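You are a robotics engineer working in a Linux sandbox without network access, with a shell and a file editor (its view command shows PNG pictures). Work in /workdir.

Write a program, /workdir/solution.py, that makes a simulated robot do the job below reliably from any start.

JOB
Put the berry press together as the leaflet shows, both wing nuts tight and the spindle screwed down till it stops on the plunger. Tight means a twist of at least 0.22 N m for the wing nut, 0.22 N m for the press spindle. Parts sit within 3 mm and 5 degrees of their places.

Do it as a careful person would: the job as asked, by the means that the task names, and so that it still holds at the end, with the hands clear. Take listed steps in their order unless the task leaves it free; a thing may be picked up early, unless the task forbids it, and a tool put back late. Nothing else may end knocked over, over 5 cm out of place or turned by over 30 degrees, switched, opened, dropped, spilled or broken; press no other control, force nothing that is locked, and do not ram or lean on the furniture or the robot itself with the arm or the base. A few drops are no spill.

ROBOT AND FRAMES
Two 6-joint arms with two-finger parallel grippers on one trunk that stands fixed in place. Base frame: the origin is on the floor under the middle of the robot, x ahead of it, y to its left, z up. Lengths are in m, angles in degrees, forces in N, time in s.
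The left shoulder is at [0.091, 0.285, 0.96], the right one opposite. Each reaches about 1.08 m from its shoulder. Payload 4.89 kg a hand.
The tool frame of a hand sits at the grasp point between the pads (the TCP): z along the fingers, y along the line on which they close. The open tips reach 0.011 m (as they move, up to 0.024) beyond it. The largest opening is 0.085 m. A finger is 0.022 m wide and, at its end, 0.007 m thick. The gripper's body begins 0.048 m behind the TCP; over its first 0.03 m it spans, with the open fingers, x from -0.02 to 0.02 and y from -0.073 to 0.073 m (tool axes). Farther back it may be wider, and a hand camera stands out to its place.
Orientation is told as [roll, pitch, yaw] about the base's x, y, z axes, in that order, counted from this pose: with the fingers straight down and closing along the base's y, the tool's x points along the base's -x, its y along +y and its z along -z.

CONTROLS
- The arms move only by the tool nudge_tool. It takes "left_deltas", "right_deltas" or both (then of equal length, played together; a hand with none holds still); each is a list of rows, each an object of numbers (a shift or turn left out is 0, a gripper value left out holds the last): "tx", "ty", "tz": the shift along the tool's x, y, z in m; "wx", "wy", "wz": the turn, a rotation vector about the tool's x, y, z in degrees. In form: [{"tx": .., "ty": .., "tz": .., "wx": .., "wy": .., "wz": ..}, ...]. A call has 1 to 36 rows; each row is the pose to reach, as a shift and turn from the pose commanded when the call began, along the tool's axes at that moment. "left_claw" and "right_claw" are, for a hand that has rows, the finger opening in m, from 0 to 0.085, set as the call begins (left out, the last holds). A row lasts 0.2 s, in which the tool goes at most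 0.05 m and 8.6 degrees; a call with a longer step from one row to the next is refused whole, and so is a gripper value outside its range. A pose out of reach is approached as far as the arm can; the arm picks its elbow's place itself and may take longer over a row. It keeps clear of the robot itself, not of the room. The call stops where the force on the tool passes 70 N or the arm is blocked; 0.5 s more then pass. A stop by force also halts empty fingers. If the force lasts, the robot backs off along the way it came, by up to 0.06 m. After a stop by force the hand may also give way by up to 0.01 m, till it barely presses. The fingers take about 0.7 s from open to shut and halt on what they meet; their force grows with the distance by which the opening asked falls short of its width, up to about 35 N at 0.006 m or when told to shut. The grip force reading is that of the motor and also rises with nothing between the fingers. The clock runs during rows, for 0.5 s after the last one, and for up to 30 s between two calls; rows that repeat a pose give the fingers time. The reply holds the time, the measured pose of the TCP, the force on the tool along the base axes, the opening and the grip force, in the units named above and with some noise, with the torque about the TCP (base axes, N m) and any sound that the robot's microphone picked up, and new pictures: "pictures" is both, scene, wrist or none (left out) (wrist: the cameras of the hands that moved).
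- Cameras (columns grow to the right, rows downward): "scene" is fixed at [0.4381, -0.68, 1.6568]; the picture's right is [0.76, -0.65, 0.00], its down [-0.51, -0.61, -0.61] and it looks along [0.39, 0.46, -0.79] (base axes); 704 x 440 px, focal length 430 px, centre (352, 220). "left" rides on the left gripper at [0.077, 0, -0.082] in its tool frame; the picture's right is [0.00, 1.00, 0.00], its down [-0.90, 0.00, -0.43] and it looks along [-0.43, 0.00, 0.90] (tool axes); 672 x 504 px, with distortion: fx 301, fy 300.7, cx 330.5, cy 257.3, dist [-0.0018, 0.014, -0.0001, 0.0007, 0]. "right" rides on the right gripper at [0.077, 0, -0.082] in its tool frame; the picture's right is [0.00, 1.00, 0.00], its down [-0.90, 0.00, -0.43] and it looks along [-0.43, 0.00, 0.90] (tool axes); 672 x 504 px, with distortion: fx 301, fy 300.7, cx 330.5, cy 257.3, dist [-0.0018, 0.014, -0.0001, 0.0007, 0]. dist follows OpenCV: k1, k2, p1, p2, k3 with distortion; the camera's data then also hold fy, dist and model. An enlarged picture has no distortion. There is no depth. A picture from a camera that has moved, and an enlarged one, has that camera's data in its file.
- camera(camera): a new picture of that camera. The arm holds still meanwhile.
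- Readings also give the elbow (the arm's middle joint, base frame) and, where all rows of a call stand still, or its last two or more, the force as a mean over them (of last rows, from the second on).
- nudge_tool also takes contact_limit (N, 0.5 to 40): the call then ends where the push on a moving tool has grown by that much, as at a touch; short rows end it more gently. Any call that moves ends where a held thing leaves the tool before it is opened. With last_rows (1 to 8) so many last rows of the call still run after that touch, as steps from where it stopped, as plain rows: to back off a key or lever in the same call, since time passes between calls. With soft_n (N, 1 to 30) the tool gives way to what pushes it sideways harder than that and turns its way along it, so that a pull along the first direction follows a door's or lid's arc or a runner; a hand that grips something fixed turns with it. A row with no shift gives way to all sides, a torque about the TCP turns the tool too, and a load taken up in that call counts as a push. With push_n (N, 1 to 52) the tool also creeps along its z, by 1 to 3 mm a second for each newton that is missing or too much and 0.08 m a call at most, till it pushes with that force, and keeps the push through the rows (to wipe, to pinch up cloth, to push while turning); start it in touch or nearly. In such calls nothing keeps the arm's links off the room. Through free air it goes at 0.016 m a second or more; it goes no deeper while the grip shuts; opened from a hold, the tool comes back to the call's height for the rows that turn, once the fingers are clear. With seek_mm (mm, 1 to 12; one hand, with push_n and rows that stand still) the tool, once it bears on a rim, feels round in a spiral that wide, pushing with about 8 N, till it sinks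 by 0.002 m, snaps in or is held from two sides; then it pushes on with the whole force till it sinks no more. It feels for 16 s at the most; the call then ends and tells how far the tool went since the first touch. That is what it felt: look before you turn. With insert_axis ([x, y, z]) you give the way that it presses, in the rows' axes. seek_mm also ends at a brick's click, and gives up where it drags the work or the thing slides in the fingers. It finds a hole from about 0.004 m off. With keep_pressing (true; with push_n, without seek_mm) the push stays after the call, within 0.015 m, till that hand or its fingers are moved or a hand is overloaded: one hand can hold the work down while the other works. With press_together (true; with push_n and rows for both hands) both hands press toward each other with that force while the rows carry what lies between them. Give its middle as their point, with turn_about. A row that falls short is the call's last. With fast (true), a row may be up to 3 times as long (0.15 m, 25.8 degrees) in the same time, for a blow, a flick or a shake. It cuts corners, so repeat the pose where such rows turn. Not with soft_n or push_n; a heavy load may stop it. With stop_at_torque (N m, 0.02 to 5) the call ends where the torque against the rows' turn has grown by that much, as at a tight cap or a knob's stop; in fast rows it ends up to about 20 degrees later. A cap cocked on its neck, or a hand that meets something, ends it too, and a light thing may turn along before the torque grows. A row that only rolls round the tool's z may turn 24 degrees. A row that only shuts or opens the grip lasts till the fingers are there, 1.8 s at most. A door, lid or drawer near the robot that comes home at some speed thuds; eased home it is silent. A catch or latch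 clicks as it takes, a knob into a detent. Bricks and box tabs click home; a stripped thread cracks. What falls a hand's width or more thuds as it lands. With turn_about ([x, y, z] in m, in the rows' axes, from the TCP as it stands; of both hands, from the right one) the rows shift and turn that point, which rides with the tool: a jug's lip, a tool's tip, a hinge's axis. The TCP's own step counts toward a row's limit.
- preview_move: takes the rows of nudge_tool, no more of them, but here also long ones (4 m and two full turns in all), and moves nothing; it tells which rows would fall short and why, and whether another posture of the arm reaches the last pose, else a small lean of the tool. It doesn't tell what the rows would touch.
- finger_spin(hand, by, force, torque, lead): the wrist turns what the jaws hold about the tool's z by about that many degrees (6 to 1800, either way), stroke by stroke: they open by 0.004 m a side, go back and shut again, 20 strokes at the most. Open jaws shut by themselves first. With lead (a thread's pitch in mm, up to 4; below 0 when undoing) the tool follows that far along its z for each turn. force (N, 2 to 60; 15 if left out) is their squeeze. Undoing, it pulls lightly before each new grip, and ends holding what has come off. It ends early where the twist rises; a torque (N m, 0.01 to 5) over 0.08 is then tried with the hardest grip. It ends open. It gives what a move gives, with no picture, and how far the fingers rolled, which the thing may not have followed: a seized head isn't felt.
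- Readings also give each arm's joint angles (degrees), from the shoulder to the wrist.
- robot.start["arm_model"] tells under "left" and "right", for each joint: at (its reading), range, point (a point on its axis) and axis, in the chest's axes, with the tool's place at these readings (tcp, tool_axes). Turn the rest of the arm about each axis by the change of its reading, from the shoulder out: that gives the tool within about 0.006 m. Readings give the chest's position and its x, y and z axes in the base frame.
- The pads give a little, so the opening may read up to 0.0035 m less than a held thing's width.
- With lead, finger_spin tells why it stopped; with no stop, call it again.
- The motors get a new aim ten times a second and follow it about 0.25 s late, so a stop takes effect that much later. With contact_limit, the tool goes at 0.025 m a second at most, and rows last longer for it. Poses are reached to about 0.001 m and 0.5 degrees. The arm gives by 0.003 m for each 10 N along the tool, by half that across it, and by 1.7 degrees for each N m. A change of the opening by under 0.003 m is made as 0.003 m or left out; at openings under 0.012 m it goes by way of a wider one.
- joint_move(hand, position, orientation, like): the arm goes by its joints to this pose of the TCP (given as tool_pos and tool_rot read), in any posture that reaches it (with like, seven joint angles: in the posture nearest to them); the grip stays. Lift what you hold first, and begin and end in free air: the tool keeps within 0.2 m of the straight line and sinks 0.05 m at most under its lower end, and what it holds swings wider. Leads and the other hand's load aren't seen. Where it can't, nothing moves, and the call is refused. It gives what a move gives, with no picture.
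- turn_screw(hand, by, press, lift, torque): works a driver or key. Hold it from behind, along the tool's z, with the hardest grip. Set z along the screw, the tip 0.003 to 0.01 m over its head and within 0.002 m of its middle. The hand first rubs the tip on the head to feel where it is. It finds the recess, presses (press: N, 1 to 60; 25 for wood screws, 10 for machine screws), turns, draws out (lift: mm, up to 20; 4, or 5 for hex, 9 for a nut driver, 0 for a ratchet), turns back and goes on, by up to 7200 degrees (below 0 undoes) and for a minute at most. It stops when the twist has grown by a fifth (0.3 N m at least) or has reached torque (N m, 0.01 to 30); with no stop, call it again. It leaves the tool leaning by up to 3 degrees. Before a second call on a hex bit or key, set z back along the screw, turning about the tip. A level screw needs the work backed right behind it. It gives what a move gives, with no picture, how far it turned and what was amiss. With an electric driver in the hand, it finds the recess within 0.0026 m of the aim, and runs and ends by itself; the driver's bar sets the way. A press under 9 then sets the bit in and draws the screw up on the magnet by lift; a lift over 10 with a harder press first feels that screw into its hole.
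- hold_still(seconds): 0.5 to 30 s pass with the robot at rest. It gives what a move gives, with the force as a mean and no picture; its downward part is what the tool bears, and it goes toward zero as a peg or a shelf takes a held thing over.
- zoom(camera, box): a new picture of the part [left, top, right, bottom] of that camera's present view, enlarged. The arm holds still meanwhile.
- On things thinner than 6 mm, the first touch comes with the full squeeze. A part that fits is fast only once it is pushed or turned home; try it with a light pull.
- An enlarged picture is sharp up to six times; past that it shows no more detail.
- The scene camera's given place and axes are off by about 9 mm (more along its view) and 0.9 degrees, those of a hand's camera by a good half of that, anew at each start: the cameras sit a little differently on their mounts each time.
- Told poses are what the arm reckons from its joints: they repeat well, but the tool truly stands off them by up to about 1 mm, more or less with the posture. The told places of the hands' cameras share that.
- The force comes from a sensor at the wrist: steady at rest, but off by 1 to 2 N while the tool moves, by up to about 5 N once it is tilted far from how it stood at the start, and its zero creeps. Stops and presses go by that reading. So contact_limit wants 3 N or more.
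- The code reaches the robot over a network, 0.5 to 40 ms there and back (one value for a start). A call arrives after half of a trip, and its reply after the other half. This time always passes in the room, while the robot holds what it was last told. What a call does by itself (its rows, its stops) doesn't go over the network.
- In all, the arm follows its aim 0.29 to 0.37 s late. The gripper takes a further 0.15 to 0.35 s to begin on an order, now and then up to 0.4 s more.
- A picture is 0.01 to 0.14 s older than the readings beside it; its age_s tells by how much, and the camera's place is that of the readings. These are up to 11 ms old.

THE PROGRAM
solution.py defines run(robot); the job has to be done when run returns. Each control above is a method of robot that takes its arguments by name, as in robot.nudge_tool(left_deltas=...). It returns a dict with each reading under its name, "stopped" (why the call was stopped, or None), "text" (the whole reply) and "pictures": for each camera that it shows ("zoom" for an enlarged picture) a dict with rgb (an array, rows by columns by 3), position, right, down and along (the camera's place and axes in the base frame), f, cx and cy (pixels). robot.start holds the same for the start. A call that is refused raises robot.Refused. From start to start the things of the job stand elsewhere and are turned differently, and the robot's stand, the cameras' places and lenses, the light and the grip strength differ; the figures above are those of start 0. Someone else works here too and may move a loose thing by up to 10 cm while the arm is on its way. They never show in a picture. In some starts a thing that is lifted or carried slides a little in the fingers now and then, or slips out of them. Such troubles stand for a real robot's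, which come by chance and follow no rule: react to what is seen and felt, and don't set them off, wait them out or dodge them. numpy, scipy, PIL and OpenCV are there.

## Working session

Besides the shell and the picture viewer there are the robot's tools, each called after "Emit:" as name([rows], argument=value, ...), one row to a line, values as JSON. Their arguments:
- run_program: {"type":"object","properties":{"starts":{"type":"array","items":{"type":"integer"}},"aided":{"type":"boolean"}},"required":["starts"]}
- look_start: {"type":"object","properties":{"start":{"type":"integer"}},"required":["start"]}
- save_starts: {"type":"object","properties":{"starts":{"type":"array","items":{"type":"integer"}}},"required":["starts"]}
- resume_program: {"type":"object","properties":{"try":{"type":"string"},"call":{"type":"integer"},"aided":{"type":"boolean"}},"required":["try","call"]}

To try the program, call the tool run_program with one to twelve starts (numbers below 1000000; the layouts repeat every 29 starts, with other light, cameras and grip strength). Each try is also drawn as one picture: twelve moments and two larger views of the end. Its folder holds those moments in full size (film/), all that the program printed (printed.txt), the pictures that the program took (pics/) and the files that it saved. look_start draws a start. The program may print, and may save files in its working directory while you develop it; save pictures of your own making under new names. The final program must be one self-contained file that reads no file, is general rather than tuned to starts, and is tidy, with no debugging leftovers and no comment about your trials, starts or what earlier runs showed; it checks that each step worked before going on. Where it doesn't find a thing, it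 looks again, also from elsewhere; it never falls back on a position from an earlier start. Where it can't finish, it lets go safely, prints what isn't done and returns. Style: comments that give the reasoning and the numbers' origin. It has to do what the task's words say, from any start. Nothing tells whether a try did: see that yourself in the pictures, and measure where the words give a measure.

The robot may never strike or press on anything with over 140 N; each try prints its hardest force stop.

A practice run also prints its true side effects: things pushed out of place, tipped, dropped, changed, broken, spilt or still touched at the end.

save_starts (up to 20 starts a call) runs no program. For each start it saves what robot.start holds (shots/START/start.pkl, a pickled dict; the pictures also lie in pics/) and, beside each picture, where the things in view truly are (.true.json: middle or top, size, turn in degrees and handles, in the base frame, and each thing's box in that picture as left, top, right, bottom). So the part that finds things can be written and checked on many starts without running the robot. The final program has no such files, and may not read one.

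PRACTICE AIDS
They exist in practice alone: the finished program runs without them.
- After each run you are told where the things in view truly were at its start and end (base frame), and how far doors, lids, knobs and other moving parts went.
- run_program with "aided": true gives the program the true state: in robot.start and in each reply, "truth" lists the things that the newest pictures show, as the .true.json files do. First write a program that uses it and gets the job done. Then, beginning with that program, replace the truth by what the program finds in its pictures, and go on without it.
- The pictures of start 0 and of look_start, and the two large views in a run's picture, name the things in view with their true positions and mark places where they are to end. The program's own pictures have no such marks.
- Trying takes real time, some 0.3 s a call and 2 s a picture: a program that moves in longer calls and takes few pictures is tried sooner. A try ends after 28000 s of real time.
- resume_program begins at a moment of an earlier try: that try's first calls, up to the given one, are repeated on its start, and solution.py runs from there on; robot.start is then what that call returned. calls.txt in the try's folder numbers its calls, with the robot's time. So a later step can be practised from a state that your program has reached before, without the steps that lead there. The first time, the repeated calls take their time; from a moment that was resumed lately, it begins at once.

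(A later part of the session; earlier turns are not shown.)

```bash
cd /workdir && awk '{printf "%s:%s:%s ", $1,$2,substr($4,1,4)} NR%14==0{print ""}' runs/038_start2004/calls.txt | sed -n '40,85p'; ls runs/038_start2004/pics | sed -n '1,12p'
```

```text
547:1276.0:came 548:1278.0:nudg 549:1278.0:came 550:1281.6:nudg 551:1281.6:came 552:1284.8:nudg 553:1284.8:came 554:1296.8:nudg 555:1298.0:nudg 556:1298.1:zoom 557:1301.6:nudg 558:1301.7:zoom 559:1305.0:nudg 560:1305.0:zoom 
561:1307.0:nudg 562:1307.0:zoom 563:1310.4:nudg 564:1310.4:zoom 565:1313.6:nudg 566:1313.6:zoom 567:1341.6:nudg 568:1343.1:nudg 569:1343.2:zoom 570:1346.7:nudg 571:1346.7:zoom 572:1350.1:nudg 573:1350.1:zoom 574:1352.1:nudg 
575:1352.1:zoom 576:1355.5:nudg 577:1355.5:zoom 578:1358.6:nudg 579:1358.7:zoom 580:1384.4:nudg 581:1390.8:nudg 582:1390.8:zoom 583:1394.0:nudg 584:1394.0:zoom 585:1397.3:nudg 586:1397.3:zoom 587:1399.3:nudg 588:1399.3:zoom 
589:1402.7:nudg 590:1402.7:zoom 591:1406.2:nudg 592:1406.3:zoom 593:1433.9:nudg 594:1435.6:nudg 595:1441.8:nudg 596:1441.9:zoom 597:1443.0:nudg 598:1444.7:nudg 599:1446.2:nudg 600:1447.5:nudg 601:1447.5:zoom 602:1451.1:nudg 
603:1451.1:zoom 604:1452.4:nudg 605:1454.2:nudg 606:1455.5:nudg 607:1457.0:nudg 608:1457.0:zoom 609:1458.9:nudg 610:1458.9:zoom 611:1460.1:nudg 612:1461.8:nudg 613:1463.2:nudg 614:1464.5:nudg 615:1464.6:zoom 616:1473.9:nudg 
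617:1475.8:nudg 618:1475.8:zoom 619:1477.1:nudg 620:1478.2:nudg 621:1479.6:nudg 622:1480.7:nudg 623:1481.8:nudg 624:1482.8:nudg 625:1484.1:nudg 626:1485.2:nudg 627:1486.2:nudg 628:1487.3:nudg 629:1489.3:nudg 630:1491.0:nudg 
631:1492.5:nudg 632:1492.5:zoom 633:1495.6:nudg 634:1497.1:nudg 635:1497.1:came 636:1497.2:zoom 637:1499.4:nudg 638:1501.1:nudg 639:1501.2:zoom 640:1502.4:nudg 641:1504.0:nudg 642:1505.3:nudg 643:1506.6:nudg 644:1506.7:zoom 
645:1514.6:nudg 646:1514.6:zoom 647:1516.1:nudg 648:1517.2:nudg 649:1518.3:nudg 650:1520.1:nudg 651:1521.2:nudg 652:1523.3:nudg 653:1524.8:nudg 654:1524.8:zoom 655:1528.8:nudg 656:1530.5:nudg 657:1530.5:came 658:1530.6:zoom 
659:1533.2:nudg 660:1534.6:nudg 661:1534.6:zoom 662:1535.8:nudg 663:1537.5:nudg 664:1539.4:nudg 665:1540.7:nudg 666:1540.7:zoom 667:1548.0:nudg 668:1548.1:zoom 669:1551.9:nudg 670:1557.5:nudg 671:1558.8:nudg 672:1560.3:nudg 
673:1560.3:zoom 674:1564.2:nudg 675:1565.7:nudg 676:1565.7:came 677:1566.6:zoom 678:1568.7:nudg 679:1570.4:nudg 680:1570.5:zoom 681:1571.6:nudg 682:1573.3:nudg 683:1574.6:nudg 684:1575.9:nudg 685:1575.9:zoom 686:1583.8:nudg 
687:1583.9:zoom 688:1587.5:nudg 689:1588.8:nudg 690:1589.9:nudg 691:1591.0:nudg 692:1592.2:nudg 693:1593.3:nudg 694:1594.4:nudg 695:1595.5:nudg 696:1596.8:nudg 697:1597.9:nudg 698:1599.0:nudg 699:1600.0:nudg 700:1601.3:nudg 
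701:1602.4:nudg 702:1603.5:nudg 703:1604.6:nudg 704:1605.7:nudg 705:1606.9:nudg 706:1608.0:nudg 707:1609.1:nudg 708:1610.2:nudg 709:1611.5:nudg 710:1612.6:nudg 711:1613.6:nudg 712:1614.7:nudg 713:1615.8:nudg 714:1617.1:nudg 
715:1618.2:nudg 716:1619.2:nudg 717:1620.5:nudg 718:1621.6:nudg 719:1622.7:nudg 720:1624.0:nudg 721:1625.0:nudg 722:1626.1:nudg 723:1627.4:nudg 724:1628.5:nudg 725:1629.6:nudg 726:1630.7:nudg 727:1631.9:nudg 728:1633.0:nudg 
729:1634.1:nudg 730:1635.2:nudg 731:1636.4:nudg 732:1637.5:nudg 733:1638.6:nudg 734:1639.7:nudg 735:1640.9:nudg 736:1642.0:nudg 737:1647.6:nudg 738:1647.7:zoom 739:1651.3:nudg 740:1652.4:nudg 741:1654.2:nudg 742:1655.3:nudg 
743:1656.3:nudg 744:1658.7:nudg 745:1660.2:nudg 746:1664.6:nudg 747:1666.1:nudg 748:1666.1:zoom 749:1668.8:nudg 750:1668.9:zoom 751:1673.4:nudg 752:1673.4:zoom 753:1678.7:nudg 754:1678.7:came 755:1681.7:nudg 756:1681.7:came 
757:1685.0:nudg 758:1685.0:came 759:1687.0:nudg 760:1687.0:came 761:1690.6:nudg 762:1690.6:came 763:1693.8:nudg 764:1693.8:came 765:1703.8:nudg 766:1705.1:nudg 767:1705.1:zoom 768:1708.1:nudg 769:1708.1:zoom 770:1711.5:nudg 
771:1711.5:zoom 772:1713.4:nudg 773:1713.4:zoom 774:1717.0:nudg 775:1717.0:zoom 776:1720.2:nudg 777:1720.2:zoom 778:1741.7:nudg 779:1746.8:nudg 780:1746.9:zoom 781:1748.0:nudg 782:1749.7:nudg 783:1751.2:nudg 784:1752.9:nudg 
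785:1752.9:zoom 786:1760.9:nudg 787:1760.9:zoom 788:1762.2:nudg 789:1763.7:nudg 790:1764.8:nudg 791:1765.8:nudg 792:1766.9:nudg 793:1768.2:nudg 794:1769.2:nudg 795:1770.3:nudg 796:1772.7:nudg 797:1774.0:nudg 798:1775.5:nudg 
799:1775.5:zoom 800:1780.1:nudg 801:1785.7:nudg 802:1785.7:came 803:1785.8:zoom 804:1791.8:nudg 805:1796.6:nudg 806:1796.6:zoom 807:1797.7:nudg 808:1799.4:nudg 809:1800.5:nudg 810:1801.8:nudg 811:1803.1:nudg 812:1804.4:nudg 
813:1805.7:nudg 814:1807.6:nudg 815:1808.9:nudg 816:1808.9:zoom 817:1819.9:nudg 818:1821.3:nudg 819:1821.4:zoom 820:1824.3:nudg 821:1825.5:nudg 822:1826.8:nudg 823:1828.3:nudg 824:1828.3:zoom 825:1835.9:nudg 826:1839.5:nudg 
827:1841.0:nudg 828:1841.0:came 829:1841.1:zoom 830:1846.3:nudg 831:1846.3:zoom 832:1848.7:nudg 833:1848.7:zoom 834:1850.5:nudg 835:1856.9:nudg 836:1856.9:zoom 837:1858.0:nudg 838:1859.7:nudg 839:1861.0:nudg 840:1862.3:nudg 
841:1862.3:zoom 842:1870.8:nudg 843:1870.8:zoom 844:1873.3:nudg 845:1874.4:nudg 846:1875.5:nudg 847:1877.1:nudg 848:1879.2:nudg 849:1879.2:zoom 850:1880.3:nudg 851:1881.8:nudg 852:1883.5:nudg 853:1884.8:nudg 854:1884.8:zoom 
855:1887.6:nudg 856:1887.6:zoom 857:1892.1:nudg 858:1892.1:zoom 859:1896.5:nudg 860:1896.5:came 861:1899.4:nudg 862:1899.5:came 863:1903.0:nudg 864:1903.0:came 865:1905.0:nudg 866:1905.0:came 867:1908.5:nudg 868:1908.5:came 
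869:1912.5:nudg 870:1912.6:came 871:1923.0:nudg 872:1924.3:nudg 873:1924.4:zoom 874:1927.9:nudg 875:1927.9:zoom 876:1931.0:nudg 877:1931.0:zoom 878:1933.0:nudg 879:1933.0:zoom 880:1936.3:nudg 881:1936.3:zoom 882:1939.5:nudg 
883:1939.5:zoom 884:1969.5:nudg 885:1971.2:nudg 886:1971.2:zoom 887:1974.7:nudg 888:1974.7:zoom 889:1977.9:nudg 890:1977.9:zoom 891:1979.2:nudg 892:1979.2:zoom 893:1982.4:nudg 894:1982.4:zoom 895:1985.9:nudg 896:1985.9:zoom 
897:2006.6:nudg 898:2008.3:nudg 899:2008.3:zoom 900:2011.8:nudg 901:2011.8:zoom 902:2014.8:nudg 903:2014.8:zoom 904:2015.9:nudg 905:2016.0:zoom 906:2019.1:nudg 907:2019.1:zoom 908:2022.7:nudg 909:2022.7:zoom 910:2044.6:nudg 
911:2047.7:nudg 912:2049.0:nudg 913:2049.0:came 914:2051.4:nudg 915:2051.4:came 916:2053.7:nudg 917:2053.8:came 918:2055.3:nudg 919:2055.3:came 920:2057.7:nudg 921:2057.7:came 922:2060.0:nudg 923:2060.0:came 924:2063.6:nudg 
925:2066.5:nudg 926:2066.6:came 927:2068.9:nudg 928:2068.9:came 929:2071.3:nudg 930:2071.3:came 931:2073.6:nudg 932:2073.6:came 933:2075.2:nudg 934:2075.2:came 935:2077.5:nudg 936:2077.6:came 937:2079.9:nudg 938:2079.9:came 
939:2082.3:nudg 940:2082.3:came 941:2095.0:nudg 942:2100.7:nudg 943:2100.8:zoom 944:2101.9:nudg 945:2101.9:zoom 946:2103.2:nudg 947:2103.2:zoom 948:2108.6:nudg 949:2115.4:nudg 950:2115.4:zoom 951:2118.9:nudg 952:2119.0:zoom 
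953:2122.1:nudg 954:2122.1:zoom 955:2124.1:nudg 956:2124.1:zoom 957:2127.4:nudg 958:2127.4:zoom 959:2130.6:nudg 960:2130.6:zoom 961:2157.9:nudg 962:2157.9:zoom 963:2160.7:nudg 964:2160.7:zoom 965:2165.2:nudg 966:2165.2:zoom 
967:2173.4:nudg 968:2173.4:came 969:2173.5:zoom 970:2179.8:nudg 971:2186.3:nudg 972:2186.3:came 973:2186.4:zoom 974:2194.2:nudg 975:2201.0:nudg 976:2201.0:came 977:2204.0:nudg 978:2204.0:came 979:2207.5:nudg 980:2207.6:came 
981:2209.5:nudg 982:2209.5:came 983:2213.1:nudg 984:2213.1:came 985:2217.1:nudg 986:2217.1:came 987:2228.0:nudg 988:2229.3:nudg 989:2229.3:zoom 990:2232.9:nudg 991:2232.9:zoom 992:2236.0:nudg 993:2236.1:zoom 994:2238.0:nudg 
995:2238.0:zoom 996:2241.3:nudg 997:2241.4:zoom 998:2244.5:nudg 999:2244.5:zoom 1000:2277.8:nudg 1001:2279.5:nudg 1002:2279.5:zoom 1003:2283.0:nudg 1004:2283.1:zoom 1005:2286.2:nudg 1006:2286.2:zoom 1007:2287.5:nudg 1008:2287.6:zoom 
1009:2290.7:nudg 1010:2290.7:zoom 1011:2294.4:nudg 1012:2294.4:zoom 1013:2314.8:nudg 1014:2317.9:nudg 1015:2317.9:came 1016:2320.3:nudg 1017:2320.3:came 1018:2322.7:nudg 1019:2322.7:came 1020:2324.2:nudg 1021:2324.2:came 1022:2326.6:nudg 
1023:2326.6:came 1024:2328.9:nudg 1025:2328.9:came 1026:2332.5:nudg 1027:2335.4:nudg 1028:2335.5:came 1029:2337.8:nudg 1030:2337.8:came 1031:2340.2:nudg 1032:2340.2:came 1033:2342.5:nudg 1034:2342.6:came 1035:2344.1:nudg 1036:2344.1:came 
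1037:2346.5:nudg 1038:2346.5:came 1039:2348.8:nudg 1040:2348.9:came 1041:2351.2:nudg 1042:2351.2:came 1043:2364.7:nudg 1044:2370.4:nudg 1045:2370.4:zoom 1046:2371.6:nudg 1047:2371.6:zoom 1048:2373.1:nudg 1049:2373.2:zoom 1050:2378.9:nudg 
1051:2385.7:nudg 1052:2385.7:zoom 1053:2389.2:nudg 1054:2389.3:zoom 1055:2392.4:nudg 1056:2392.4:zoom 1057:2394.3:nudg 1058:2394.4:zoom 1059:2397.7:nudg 1060:2397.7:zoom 1061:2400.8:nudg 1062:2400.9:zoom 1063:2428.4:nudg 1064:2428.5:zoom 
1065:2431.2:nudg 1066:2431.2:zoom 1067:2435.8:nudg 1068:2435.8:zoom 1069:2440.2:nudg 1070:2440.3:came 1071:2443.2:nudg 1072:2443.2:came 1073:2446.8:nudg 1074:2446.8:came 1075:2448.7:nudg 1076:2448.8:came 1077:2452.3:nudg 1078:2452.3:came 
1079:2456.3:nudg 1080:2456.4:came 1081:2467.2:nudg 1082:2468.5:nudg 1083:2468.5:zoom 1084:2472.1:nudg 1085:2472.1:zoom 1086:2475.2:nudg 1087:2475.2:zoom 1088:2477.2:nudg 1089:2477.2:zoom 1090:2480.5:nudg 1091:2480.6:zoom 1092:2483.7:nudg 
1093:2483.7:zoom 1094:2518.0:nudg 1095:2519.7:nudg 1096:2519.7:zoom 1097:2523.2:nudg 1098:2523.2:zoom 1099:2526.4:nudg 1100:2526.4:zoom 1101:2527.7:nudg 1102:2527.8:zoom 1103:2530.9:nudg 1104:2530.9:zoom 1105:2534.4:nudg 1106:2534.5:zoom 
1107:2555.9:nudg 1108:2559.1:nudg 1109:2559.1:came 1110:2561.7:nudg 1111:2561.7:came 1112:2564.0:nudg 1113:2564.1:came 1114:2565.6:nudg 1115:2565.6:came 1116:2568.0:nudg 1117:2568.0:came 1118:2570.3:nudg 1119:2570.3:came 1120:2573.9:nudg 
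1121:2576.9:nudg 1122:2576.9:came 1123:2579.2:nudg 1124:2579.2:came 1125:2581.6:nudg 1126:2581.6:came 1127:2584.1:nudg 1128:2584.1:came 1129:2585.6:nudg 1130:2585.6:came 1131:2588.0:nudg 1132:2588.0:came 1133:2590.3:nudg 1134:2590.4:came 
1135:2592.7:nudg 1136:2592.7:came 1137:2606.0:nudg 1138:2611.6:nudg 1139:2611.6:zoom 1140:2612.8:nudg 1141:2612.8:zoom 1142:2614.5:nudg 1143:2614.5:zoom 1144:2620.3:nudg 1145:2627.1:nudg 1146:2627.1:zoom 1147:2630.7:nudg 1148:2630.7:zoom 
1149:2633.8:nudg 1150:2633.8:zoom 1151:2635.8:nudg 1152:2635.8:zoom 1153:2639.1:nudg 1154:2639.2:zoom 1155:2642.3:nudg 1156:2642.3:zoom 1157:2670.9:nudg 1158:2670.9:zoom 1159:2673.7:nudg 1160:2673.7:zoom 1161:2678.2:nudg 1162:2678.2:zoom 
1163:2683.0:nudg 1164:2683.0:came 1165:2686.0:nudg 1166:2686.0:came 1167:2689.5:nudg 1168:2689.6:came 1169:2691.5:nudg 1170:2691.5:came 1171:2695.1:nudg 1172:2695.1:came 1173:2699.2:nudg 1174:2699.2:came 1175:2710.6:nudg 1176:2711.9:nudg 
1177:2711.9:zoom 1178:2715.5:nudg 1179:2715.5:zoom 1180:2718.6:nudg 1181:2718.7:zoom 1182:2720.6:nudg 1183:2720.6:zoom 1184:2724.0:nudg 1185:2724.0:zoom 1186:2727.1:nudg 1187:2727.1:zoom 1188:2764.4:nudg 1189:2766.1:nudg 1190:2766.1:zoom 
000_left.json
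000_left.png
000_right.json
000_right.png
000_scene.json
000_scene.png
004_right.json
004_right.png
006_right.json
006_right.png
008_right.json
008_right.png
```

```bash
cd /workdir && cat src/p6_bench.py; cat src/p2_parts.py | head -80
```

```text
# ------------------------------------------------------------------------------------------------ the bench

class Bench:
    """What is known about the table and the things on it, and how the hands get about among them."""

    def __init__(self, robot):
        self.left, self.right = Arm(robot, 'left'), Arm(robot, 'right')
        self.table, self.top = None, None       # the table's height, and the map's cells that belong to it
        self.things = {}                        # name: (solids, pose)
        self.busy = self.left                   # the arm that is over the table

    def at(self, name):
        return self.things[name][1]

    def place(self, name, T):
        self.things[name] = (self.things[name][0] if name in self.things else SOLIDS[kind_of(name)], T)

    def middle(self, name):
        solids, T = self.things[name]
        return carry(T, middle_of(solids))

    def others(self, *names):
        return [thing for name, thing in self.things.items() if name not in names]

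    def gap(self, arm, T, opening, load=None, ignore=()):
        return least_gap(*arm.body(T, opening, load), self.others(*ignore))

    def free(self, arm, poses, opening, need, load=None, ignore=()):
        return all(arm.reaches(T) for T in poses) and all(self.gap(arm, T, opening, load, ignore) > need for T in poses)

    def waypoints(self, arm, start, goal, span):
        """Columns of poses over and round both ends of a way, and round the pan, which is what most ways pass.

        Gives the poses, and which pairs of them may be joined: in a column, on a level, or near the same end.
        """
        a, b = start[:3, 3], goal[:3, 3]
        near = [(0, 0), (0.07, 0), (0.14, 0), (0.07, 70), (0.07, -70), (0.07, 140), (0.07, -140)]
        columns = [(p + r * toward(arm.heading(p) + 180 + aside), share)
                   for p, share in ((a, 0), (b, 1)) for r, aside in near]
        if 'pan' in self.things:
            pan = self.at('pan')[:3, 3]
            ring = [pan + (PAN_RADIUS * MM + span + 20 * MM) * toward(bearing(b - pan) + k) for k in range(0, 360, 30)]
            columns += [(p, flat_distance(p, a) / (flat_distance(p, a) + flat_distance(p, b))) for p in ring]
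        low, high = sorted((a[2], b[2]))
        levels = np.r_[low + np.array([0, 15, 30, 55, 85, 120, 160, 205, 255, 310, 370]) * MM, high, high + 25 * MM]
        levels = levels[levels < max(high + MM, arm.base[2] + 0.28)]
        rolls = arm.posture(start)[1], arm.posture(goal)[1]
        nodes = [(start, 0, a[2], 0), (goal, len(near), b[2], 1)]
        for (k, (p, share)), z in product(enumerate(columns), levels):
            fingers = unit(start[:3, 2] * (1 - share) + goal[:3, 2] * share)
            T = arm.rolled([*p[:2], z], fingers, rolls[0] * (1 - share) + rolls[1] * share)
            if arm.reaches(T):
                nodes.append((T, k, z, share))
        poses, column, level, share = (np.array(values) for values in zip(*nodes))
        same = lambda values: values[:, None] == values
        joined = same(column) | same(level) | same(share)
        joined[0, 1] = joined[1, 0] = True
        return poses, joined

    def hazard(self, places):
        """How bad it is to lose a part from each place: onto other things, into the pan, or off the table.

        A unit is about a 2 % risk that the part can't be picked up again. A stave topples some 70 mm aside, and
        bounces on by about the height that it fell from.
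        """
        ramp = lambda distance, safe: np.clip(1 - distance / safe, 0, 1)
        cells, height = cell_of(places), places[..., 2] - self.table
        pan, scatter = flat_distance(places, self.at('pan')[:3, 3]), 70 * MM + height.clip(0, 0.12)
        room, edge = self.room()[cells], self.room(*self.things)[cells]
        return height / 0.06 + 3 * ramp(room, 50 * MM) + 25 * ramp(edge, scatter) \
            + 13 * (pan < PAN_RADIUS * MM + 10 * MM) + 15 * (pan < 50 * MM)

    def route(self, arm, start, goal, opening, load=None):
        """Rows along the cheapest free way from start to goal, or None.

        A load is carried low and over bare table, where a fall does the least harm. The legs are only checked for
        room once they are part of the cheapest way.
        """
        span = 0.08 if load is None else flat_distance(carry(goal, load), goal[:3, 3]).max()
        poses, joined = self.waypoints(arm, start, goal, span)
        turns = np.sqrt(abs(3 - np.einsum('aij,bij->ab', poses[:, :3, :3], poses[:, :3, :3])))      # about in radians
        costs = np.hypot(np.linalg.norm(poses[:, None, :3, 3] - poses[:, :3, 3], axis=-1), 0.05 * turns)
        if load is not None:
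            places = np.array([[*carry(T, load.mean(0))[:2], carry(T, load)[:, 2].min()] for T in poses])
            costs *= 1 + self.hazard(np.linspace(places[:, None], places[None], 15)[1::2]).mean(0)
        costs = np.where(joined, costs + 0.04, np.inf)      # each corner costs a little
        ends = [(T[:3, 3], self.gap(arm, T, opening, load) - 1.5 * MM) for T in (start, goal)]

        def toll(T):
            """What it costs to pass a pose. A hand that sets out or ends close to something may be as close nearby."""
            gap = self.gap(arm, T, opening, load) if arm.posture(T)[0] < STRETCH + 5 * MM else -np.inf
            wanted = min(12 * MM, *(least + np.linalg.norm(T[:3, 3] - p) / 25 for p, least in ends))
            return 0 if gap > wanted else 0.5 if gap > min(4 * MM, *(least for _, least in ends)) else np.inf

        checked = {0, 1}
        for _ in range(1500):
            lengths, before = dijkstra(costs, indices=0, return_predecessors=True)
            if np.isinf(lengths[1]):
                break
            path = [1]
            while path[0] != 0:
                path.insert(0, int(before[path[0]]))
            legs = list(zip(path, path[1:]))
            new = next((item for item in path + legs if item not in checked), None)
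            if new is None:                                 # the arm lags and would cut the corners, so it rests a row
                load is not None and log('   way', len(checked), '%.2f' % lengths[1], *[(poses[i][:3, 3] * 1000).round() for i in path])  #dev
                return [T for i, j in legs for T in arm.line(poses[i], poses[j]) + [poses[j]]][:-1]
            checked.add(new)
            if new in legs:
                line, most = arm.line(poses[new[0]], poses[new[1]], 8 * MM, 6.0), 0
                for T in line[4::8] + line:                 # a coarse look first finds most obstacles sooner
                    most = max(most, toll(T))
                    if np.isinf(most):
                        break
                costs[new] += most
            else:
                costs[:, new] += toll(poses[new])
        return None

    def travel(self, arm, goal, opening=None, load=None):
        """Takes the hand to a pose; tells whether there was a free way. Only one arm is over the table at a time."""
        if self.busy not in (arm, None):
            other, self.busy = self.busy, None
            self.park(other)
        self.busy = arm
        # The fingers are slow, so they narrow before the way and widen after it.
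        if opening is not None and opening < arm.width - 3 * MM:
            arm.claw(opening)
        rows = self.route(arm, arm.aim, goal, max(arm.width, 0), load)
        if rows is None:
            log('no route', show(arm.pose), show(goal))  #dev
            return False
        if not arm.follow(rows):
            raise Trouble(f'the {arm.side} arm was stopped: {arm.stopped}')
        if opening is not None and opening > arm.width + 3 * MM:
            arm.claw(opening)
        return True

    def park(self, arm):
        """Takes a hand out of the other's way, to its own side in front of the table."""
        rest = shifted(DOWN, [0.42, -0.62 * arm.sign, arm.base[2] - 0.02])
        if np.linalg.norm((arm.pose - rest)[:3, 3]) > 20 * MM and not self.travel(arm, rest):
            raise Trouble(f'the {arm.side} arm found no way back')

    def survey(self, arm):
        """Two rows of overlapping pictures of the arm's half of the table, from 0.1 m over the shoulders."""
        views = []
        lanes = np.arange(-0.68, 0, 0.22) if arm is self.right else np.arange(0.44, -0.1, -0.22)
        for x, lean, ys in ((0.72, 0, lanes), (0.80, 15, lanes[::-1])):
            for y in ys:
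                goal = shifted(leaned(0, lean), [x, y, arm.base[2] + 0.1])
                if self.travel(arm, goal, WIDE_OPEN):
                    views.append(arm.look())
        return views

    def chart_table(self, views):
        """The table is the largest patch of wood, square to the robot; a large pale patch on it is the leaflet."""
        def patches(tone, least_width):
            solid = cv2.morphologyEx((plan_view(views, tone, self.table) > 0.6).astype('u1'), cv2.MORPH_OPEN,
                                     np.ones((round(least_width / CELL),) * 2))
            count, labels = cv2.connectedComponents(solid)
            return [labels == k for k in range(1, count)]

        wood = max(patches('table', 30 * MM), key=np.sum)
        front = np.median(MAP_X[wood.argmax(0)][wood.any(0)])
        right, left = (np.median(MAP_Y[::way][wood[:, ::way].argmax(1)][wood.any(1)]) for way in (1, -1))
        self.top = (MAP[..., 0] > front) & (MAP[..., 1] > right) & (MAP[..., 1] < left)
        outline = block((front / MM, MAP_X[-1] / MM), (right / MM, left / MM), (-60, 0))
        self.things['table'] = ([outline], pose(self.table * UP))
        inner = cv2.erode(self.top.astype('u1'), np.ones((25, 25))) > 0
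        pale = sorted((MAP[patch & inner][:, :2] for patch in patches('metal', 38 * MM)), key=len, reverse=True)
        pale = [p for p in pale if len(p) * CELL ** 2 > 0.003 and flat_distance(p.mean(0), pale[0].mean(0)) < 0.35]
        if pale:
            # The leaflet stands 0.26 m high and leans away; a wall on its foot line is on the safe side.
            hull = cv2.approxPolyDP(cv2.convexHull((np.vstack(pale) / MM).astype('f4')), 4, True)
            self.things['leaflet'] = ([Solid(hull[:, 0], 0, 260)], pose(self.table * UP))

    def room(self, *ignore):
        """For each cell of the map, how far it is from the table's edge and from all that stands on the table."""
        vacant = self.top.astype('u1')
        for solids, T in self.others('table', *ignore):
            for solid in solids:
                cells = (carry(T, solid.corners) - MAP[0, 0])[:, 1::-1] / CELL
                cv2.fillConvexPoly(vacant, cv2.convexHull(cells.round().astype('i4')), 0)
        return cv2.distanceTransform(vacant, cv2.DIST_L2, 5) * CELL

    def viewpoint(self, target, distance, yaw, lean, heading):
        """The tool pose that shows the target 16 degrees over the picture's middle, well clear of the fingers."""
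        T = leaned(yaw, lean, heading)
        sight = (T @ CAMERA @ pose(turn=16 * X))[:3, 2]
        return shifted(T, target - distance * sight - carry(T, CAMERA[:3, 3]))

    def viewpoints(self, arm, target, distance):
        """Poses to look at a target from, the steepest first; each from another side than the one before."""
        heading = arm.heading(target)
        for lean in (0, 12, 24, 36, 48):
            for roll in (0, 70, -70, 140, -140):
                for farther in (0, 0.05, 0.1, 0.15):
                    T = self.viewpoint(target, distance + farther, heading + roll, lean, heading)
                    if self.free(arm, [T], WIDE_OPEN, 20 * MM):
                        yield T
                        break

    def circle(self, arm, target, distance):
        """Takes the camera round a target, stopping at up to six places that see it from well different sides."""
        heading = arm.heading(target)
        for roll, lean, aside in ((-150, 0, 0), (-75, 25, -70), (0, 0, 0), (0, 35, 0), (75, 25, 70), (150, 0, 0)):
            for more, farther in product((0, 10, 20, 30), (0, 0.05, 0.1)):
                swing = lean * toward(heading + aside) + more * toward(heading)
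                T = self.viewpoint(target, distance + farther, heading + roll, np.linalg.norm(swing), bearing(swing))
                if self.free(arm, [T], WIDE_OPEN, 20 * MM) and self.travel(arm, T, WIDE_OPEN):
                    yield
                    break

    def calibrate(self, arm, edges_of, guess, height, radius, yaws, signed):
        """Finds how the camera sits on the hand, from pictures of one thing from several sides; gives its pose."""
        target, views, singles = guess[:3, 3] + height * UP, [], []
        for _ in self.circle(arm, target, 0.26):
            view = arm.look(target, radius + 15 * MM)
            rough = scan_edges([view], edges_of, [guess @ spin(a) for a in yaws], square(24 * MM, 1.5 * MM), signed)
            T, quality, _ = fit_edges([view], edges_of, rough, [3 * MM] * 3 + [1, 1, 2], signed=signed)
            log('cal', view.n, show(T), round(quality, 2))  #dev
            if quality > 0.4:
                views.append(view)
                singles.append(T)
                guess, yaws = pose(guess[:3, 3], spin(bearing(T[:3, 0]))[:3, :3]), (0,)
        if len(views) < 4:
            raise Trouble(f'the {arm.side} camera could not be calibrated')
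        # First make the single fits agree, then fit all edges together.
        marks = [edges_of(view, T)[0][::5] for view, T in zip(views, singles)]
        shown = [view.pixels(carry(T, points)) for view, T, points in zip(views, singles, marks)]
        scale = np.array([5 * MM] * 3 + [0.01, 0.01, 2] + MOUNT_DOUBT)

        def misses(z):
            T = nudged(guess, z * scale, np.eye(3))
            for view in views:
                view.remount((z * scale)[6:])
            return np.concatenate([(v.pixels(carry(T, p)) - s).ravel() for v, p, s in zip(views, marks, shown)] + [z])

        step = least_squares(misses, np.zeros(12), loss='soft_l1').x * scale
        level = nudged(guess, step[:6] * [1, 1, 1, 0, 0, 1], np.eye(3))
        T, quality, arm.mount = fit_edges(views, edges_of, level, [3 * MM] * 3 + [0, 0, 1], reach=1 * MM,
                                          mount=step[6:], signed=signed)
        log('calibrated', arm.side, show(T), round(quality, 2), arm.mount * [1e3, 1e3, 1e3, 1, 1, 1])  #dev
        if quality < 0.4:
            raise Trouble(f'the {arm.side} camera could not be calibrated')
        return T, views


# ------------------------------------------------------------------------------------------------ the parts
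# Sizes in mm, triangulated from hand camera pictures. A part's frame lies in the middle of its underside.

POST_X = 97                         # the posts, and the crossbar's holes, from the middle
RING_TOP, PAN_FLOOR, SHOULDER, POST_TOP = 62, 40, 180, 209          # heights over the table
PAN_RADIUS, SOCKET_RADIUS = 118, 56.6
RACK_FLOOR, RACK_TOP, SLOT_PITCH = 8, 26, 38
STAVE_LENGTH, HOOP_HEIGHT, PLUNGER_HEIGHT, SPINDLE_LENGTH = 100, 15, 116, 96
BAR_HEIGHT, BOSS_TOP = 14, 26
NUT_RADIUS, NUT_SPAN, WING_TIP = 9, 44, 16.8

WING = [(8, 2.5), (17.9, 7.8), (22, 16.8), (19.3, 23.5), (12, 22.6), (7.7, 13.5)]
POSTS = [rod(r, low, high, x=side * POST_X) for side in (1, -1)
         for r, low, high in ((8, PAN_FLOOR, SHOULDER), (4, SHOULDER, POST_TOP))]
POST_END = [rod(4, SHOULDER + BAR_HEIGHT, POST_TOP - 1.5), rod(4, POST_TOP - 1.5, POST_TOP, taper=0.75)]
PAN = [rod(PAN_RADIUS, 0, PAN_FLOOR), block(20, (-148, -110), (10, 50)), rod(PAN_RADIUS, PAN_FLOOR, 57, hole=112),
       rod(70, PAN_FLOOR, RING_TOP, hole=46)] + POSTS
PAN_INSIDE = [rod(108, PAN_FLOOR, 57)]
RACK = [block(5 * SLOT_PITCH + 39, 40, (0, RACK_TOP)), block(5 * SLOT_PITCH + 68, 50, (0, RACK_FLOOR))]
HOOP = [rod(69, 0, HOOP_HEIGHT, hole=46), rod(46, 0, HOOP_HEIGHT, bore=True)]
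PLUNGER = [rod(43.6, 0, 15.5), rod(18.8, 15.5, PLUNGER_HEIGHT - 5), rod(19.9, PLUNGER_HEIGHT - 5, PLUNGER_HEIGHT)]
BAR = [block(228, 30, (0, BAR_HEIGHT)), rod(14, BAR_HEIGHT, BOSS_TOP)] + \
      [rod(5, 0, BAR_HEIGHT, x=side * POST_X, bore=True) for side in (1, -1)]
NUT = [rod(NUT_RADIUS, 0, 12.6), rod(4.3, 0, 12.6, bore=True)] + \
      [Solid(np.array(WING) * [side, 1], -2.5, 2.5, place=ALONG_Y) for side in (1, -1)]
NUT_LYING = pose([0, 12 * MM, NUT_RADIUS * MM], 90 * X)     # on its barrel, with its middle over the origin
HANDLE = pose([0, 0, (SPINDLE_LENGTH - 9) * MM]) @ ALONG_X
SPINDLE = [rod(5.5, 0, 33), rod(6.5, 33, SPINDLE_LENGTH - 22.5), rod(11, SPINDLE_LENGTH - 22.5, SPINDLE_LENGTH),
           rod(4.4, -22, 22, place=HANDLE), rod(7.5, 22, 46, place=HANDLE), rod(7.5, -46, -22, place=HANDLE)]
SPINDLE_FOOT = 9                    # the spindle's tip over the table as it stands in its block
SPINDLE_BLOCK = [block(52, 52, (0, 45))]


def stave(place=np.eye(4)):
    """Both ends are chamfered alike, so either may be the foot."""
    return [block(8, 18, (0, 3), place=place, taper=(12 / 8, 22 / 18)),
            block(12, 22, (3, STAVE_LENGTH - 3), place=place),
            block(12, 22, (STAVE_LENGTH - 3, STAVE_LENGTH), place=place, taper=(8 / 12, 18 / 22))]


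def slot(k):
    return pose([(k - 2.5) * SLOT_PITCH * MM, 0, RACK_FLOOR * MM])


def socket(k):
    return spin(30 * k) @ pose([SOCKET_RADIUS * MM, 0, PAN_FLOOR * MM])


STAVE = stave()
SOLIDS = {'stave': STAVE, 'hoop': HOOP, 'plunger': PLUNGER, 'crossbar': BAR, 'wing nut': NUT, 'spindle': SPINDLE}
FULL_RACK = RACK + [solid for k in range(6) for solid in stave(slot(k))]


def kind_of(name):
    return name.rstrip(' 0123456789')


def tip_reach(opening):
    """How far the fingertips reach beyond the TCP: they swing on links of 57 mm."""
    return 24 * MM - 57 * MM * (1 - np.cos(np.arcsin(max(opening / 2 - 5 * MM, 0) / (57 * MM))))


@lru_cache(maxsize=None)
def gripper(opening_mm):
    """The hand in its tool frame: pads, pad carriers, links, palm, body, cable box and camera."""
    half, tip = opening_mm / 2, tip_reach(opening_mm * MM) / MM
    elbow = min(61 + half / 2, 74)
    solids = []
    for side in (1, -1):
        link = np.array([(half, tip - 38), (half + 14, tip - 38), (half + 27, tip - 44), (elbow, -64), (elbow, -76),
                         (6, -88)]) * [side, 1]
        solids += [block(22, sorted((side * half, side * (half + 7))), (tip - 38, tip)),
                   block(19, sorted((side * (half + 7), side * (half + 14))), (tip - 45, tip - 7)),
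                   Solid(cv2.convexHull(link.astype('f4'))[:, 0], -19, 19, place=ALONG_X)]
    return solids + [block(40, 86, (-100, -48)), rod(38, -190, -98), block((-56, -30), 36, (-124, -84)),
                     block((62, 101), 32, (-121, -85))]
```

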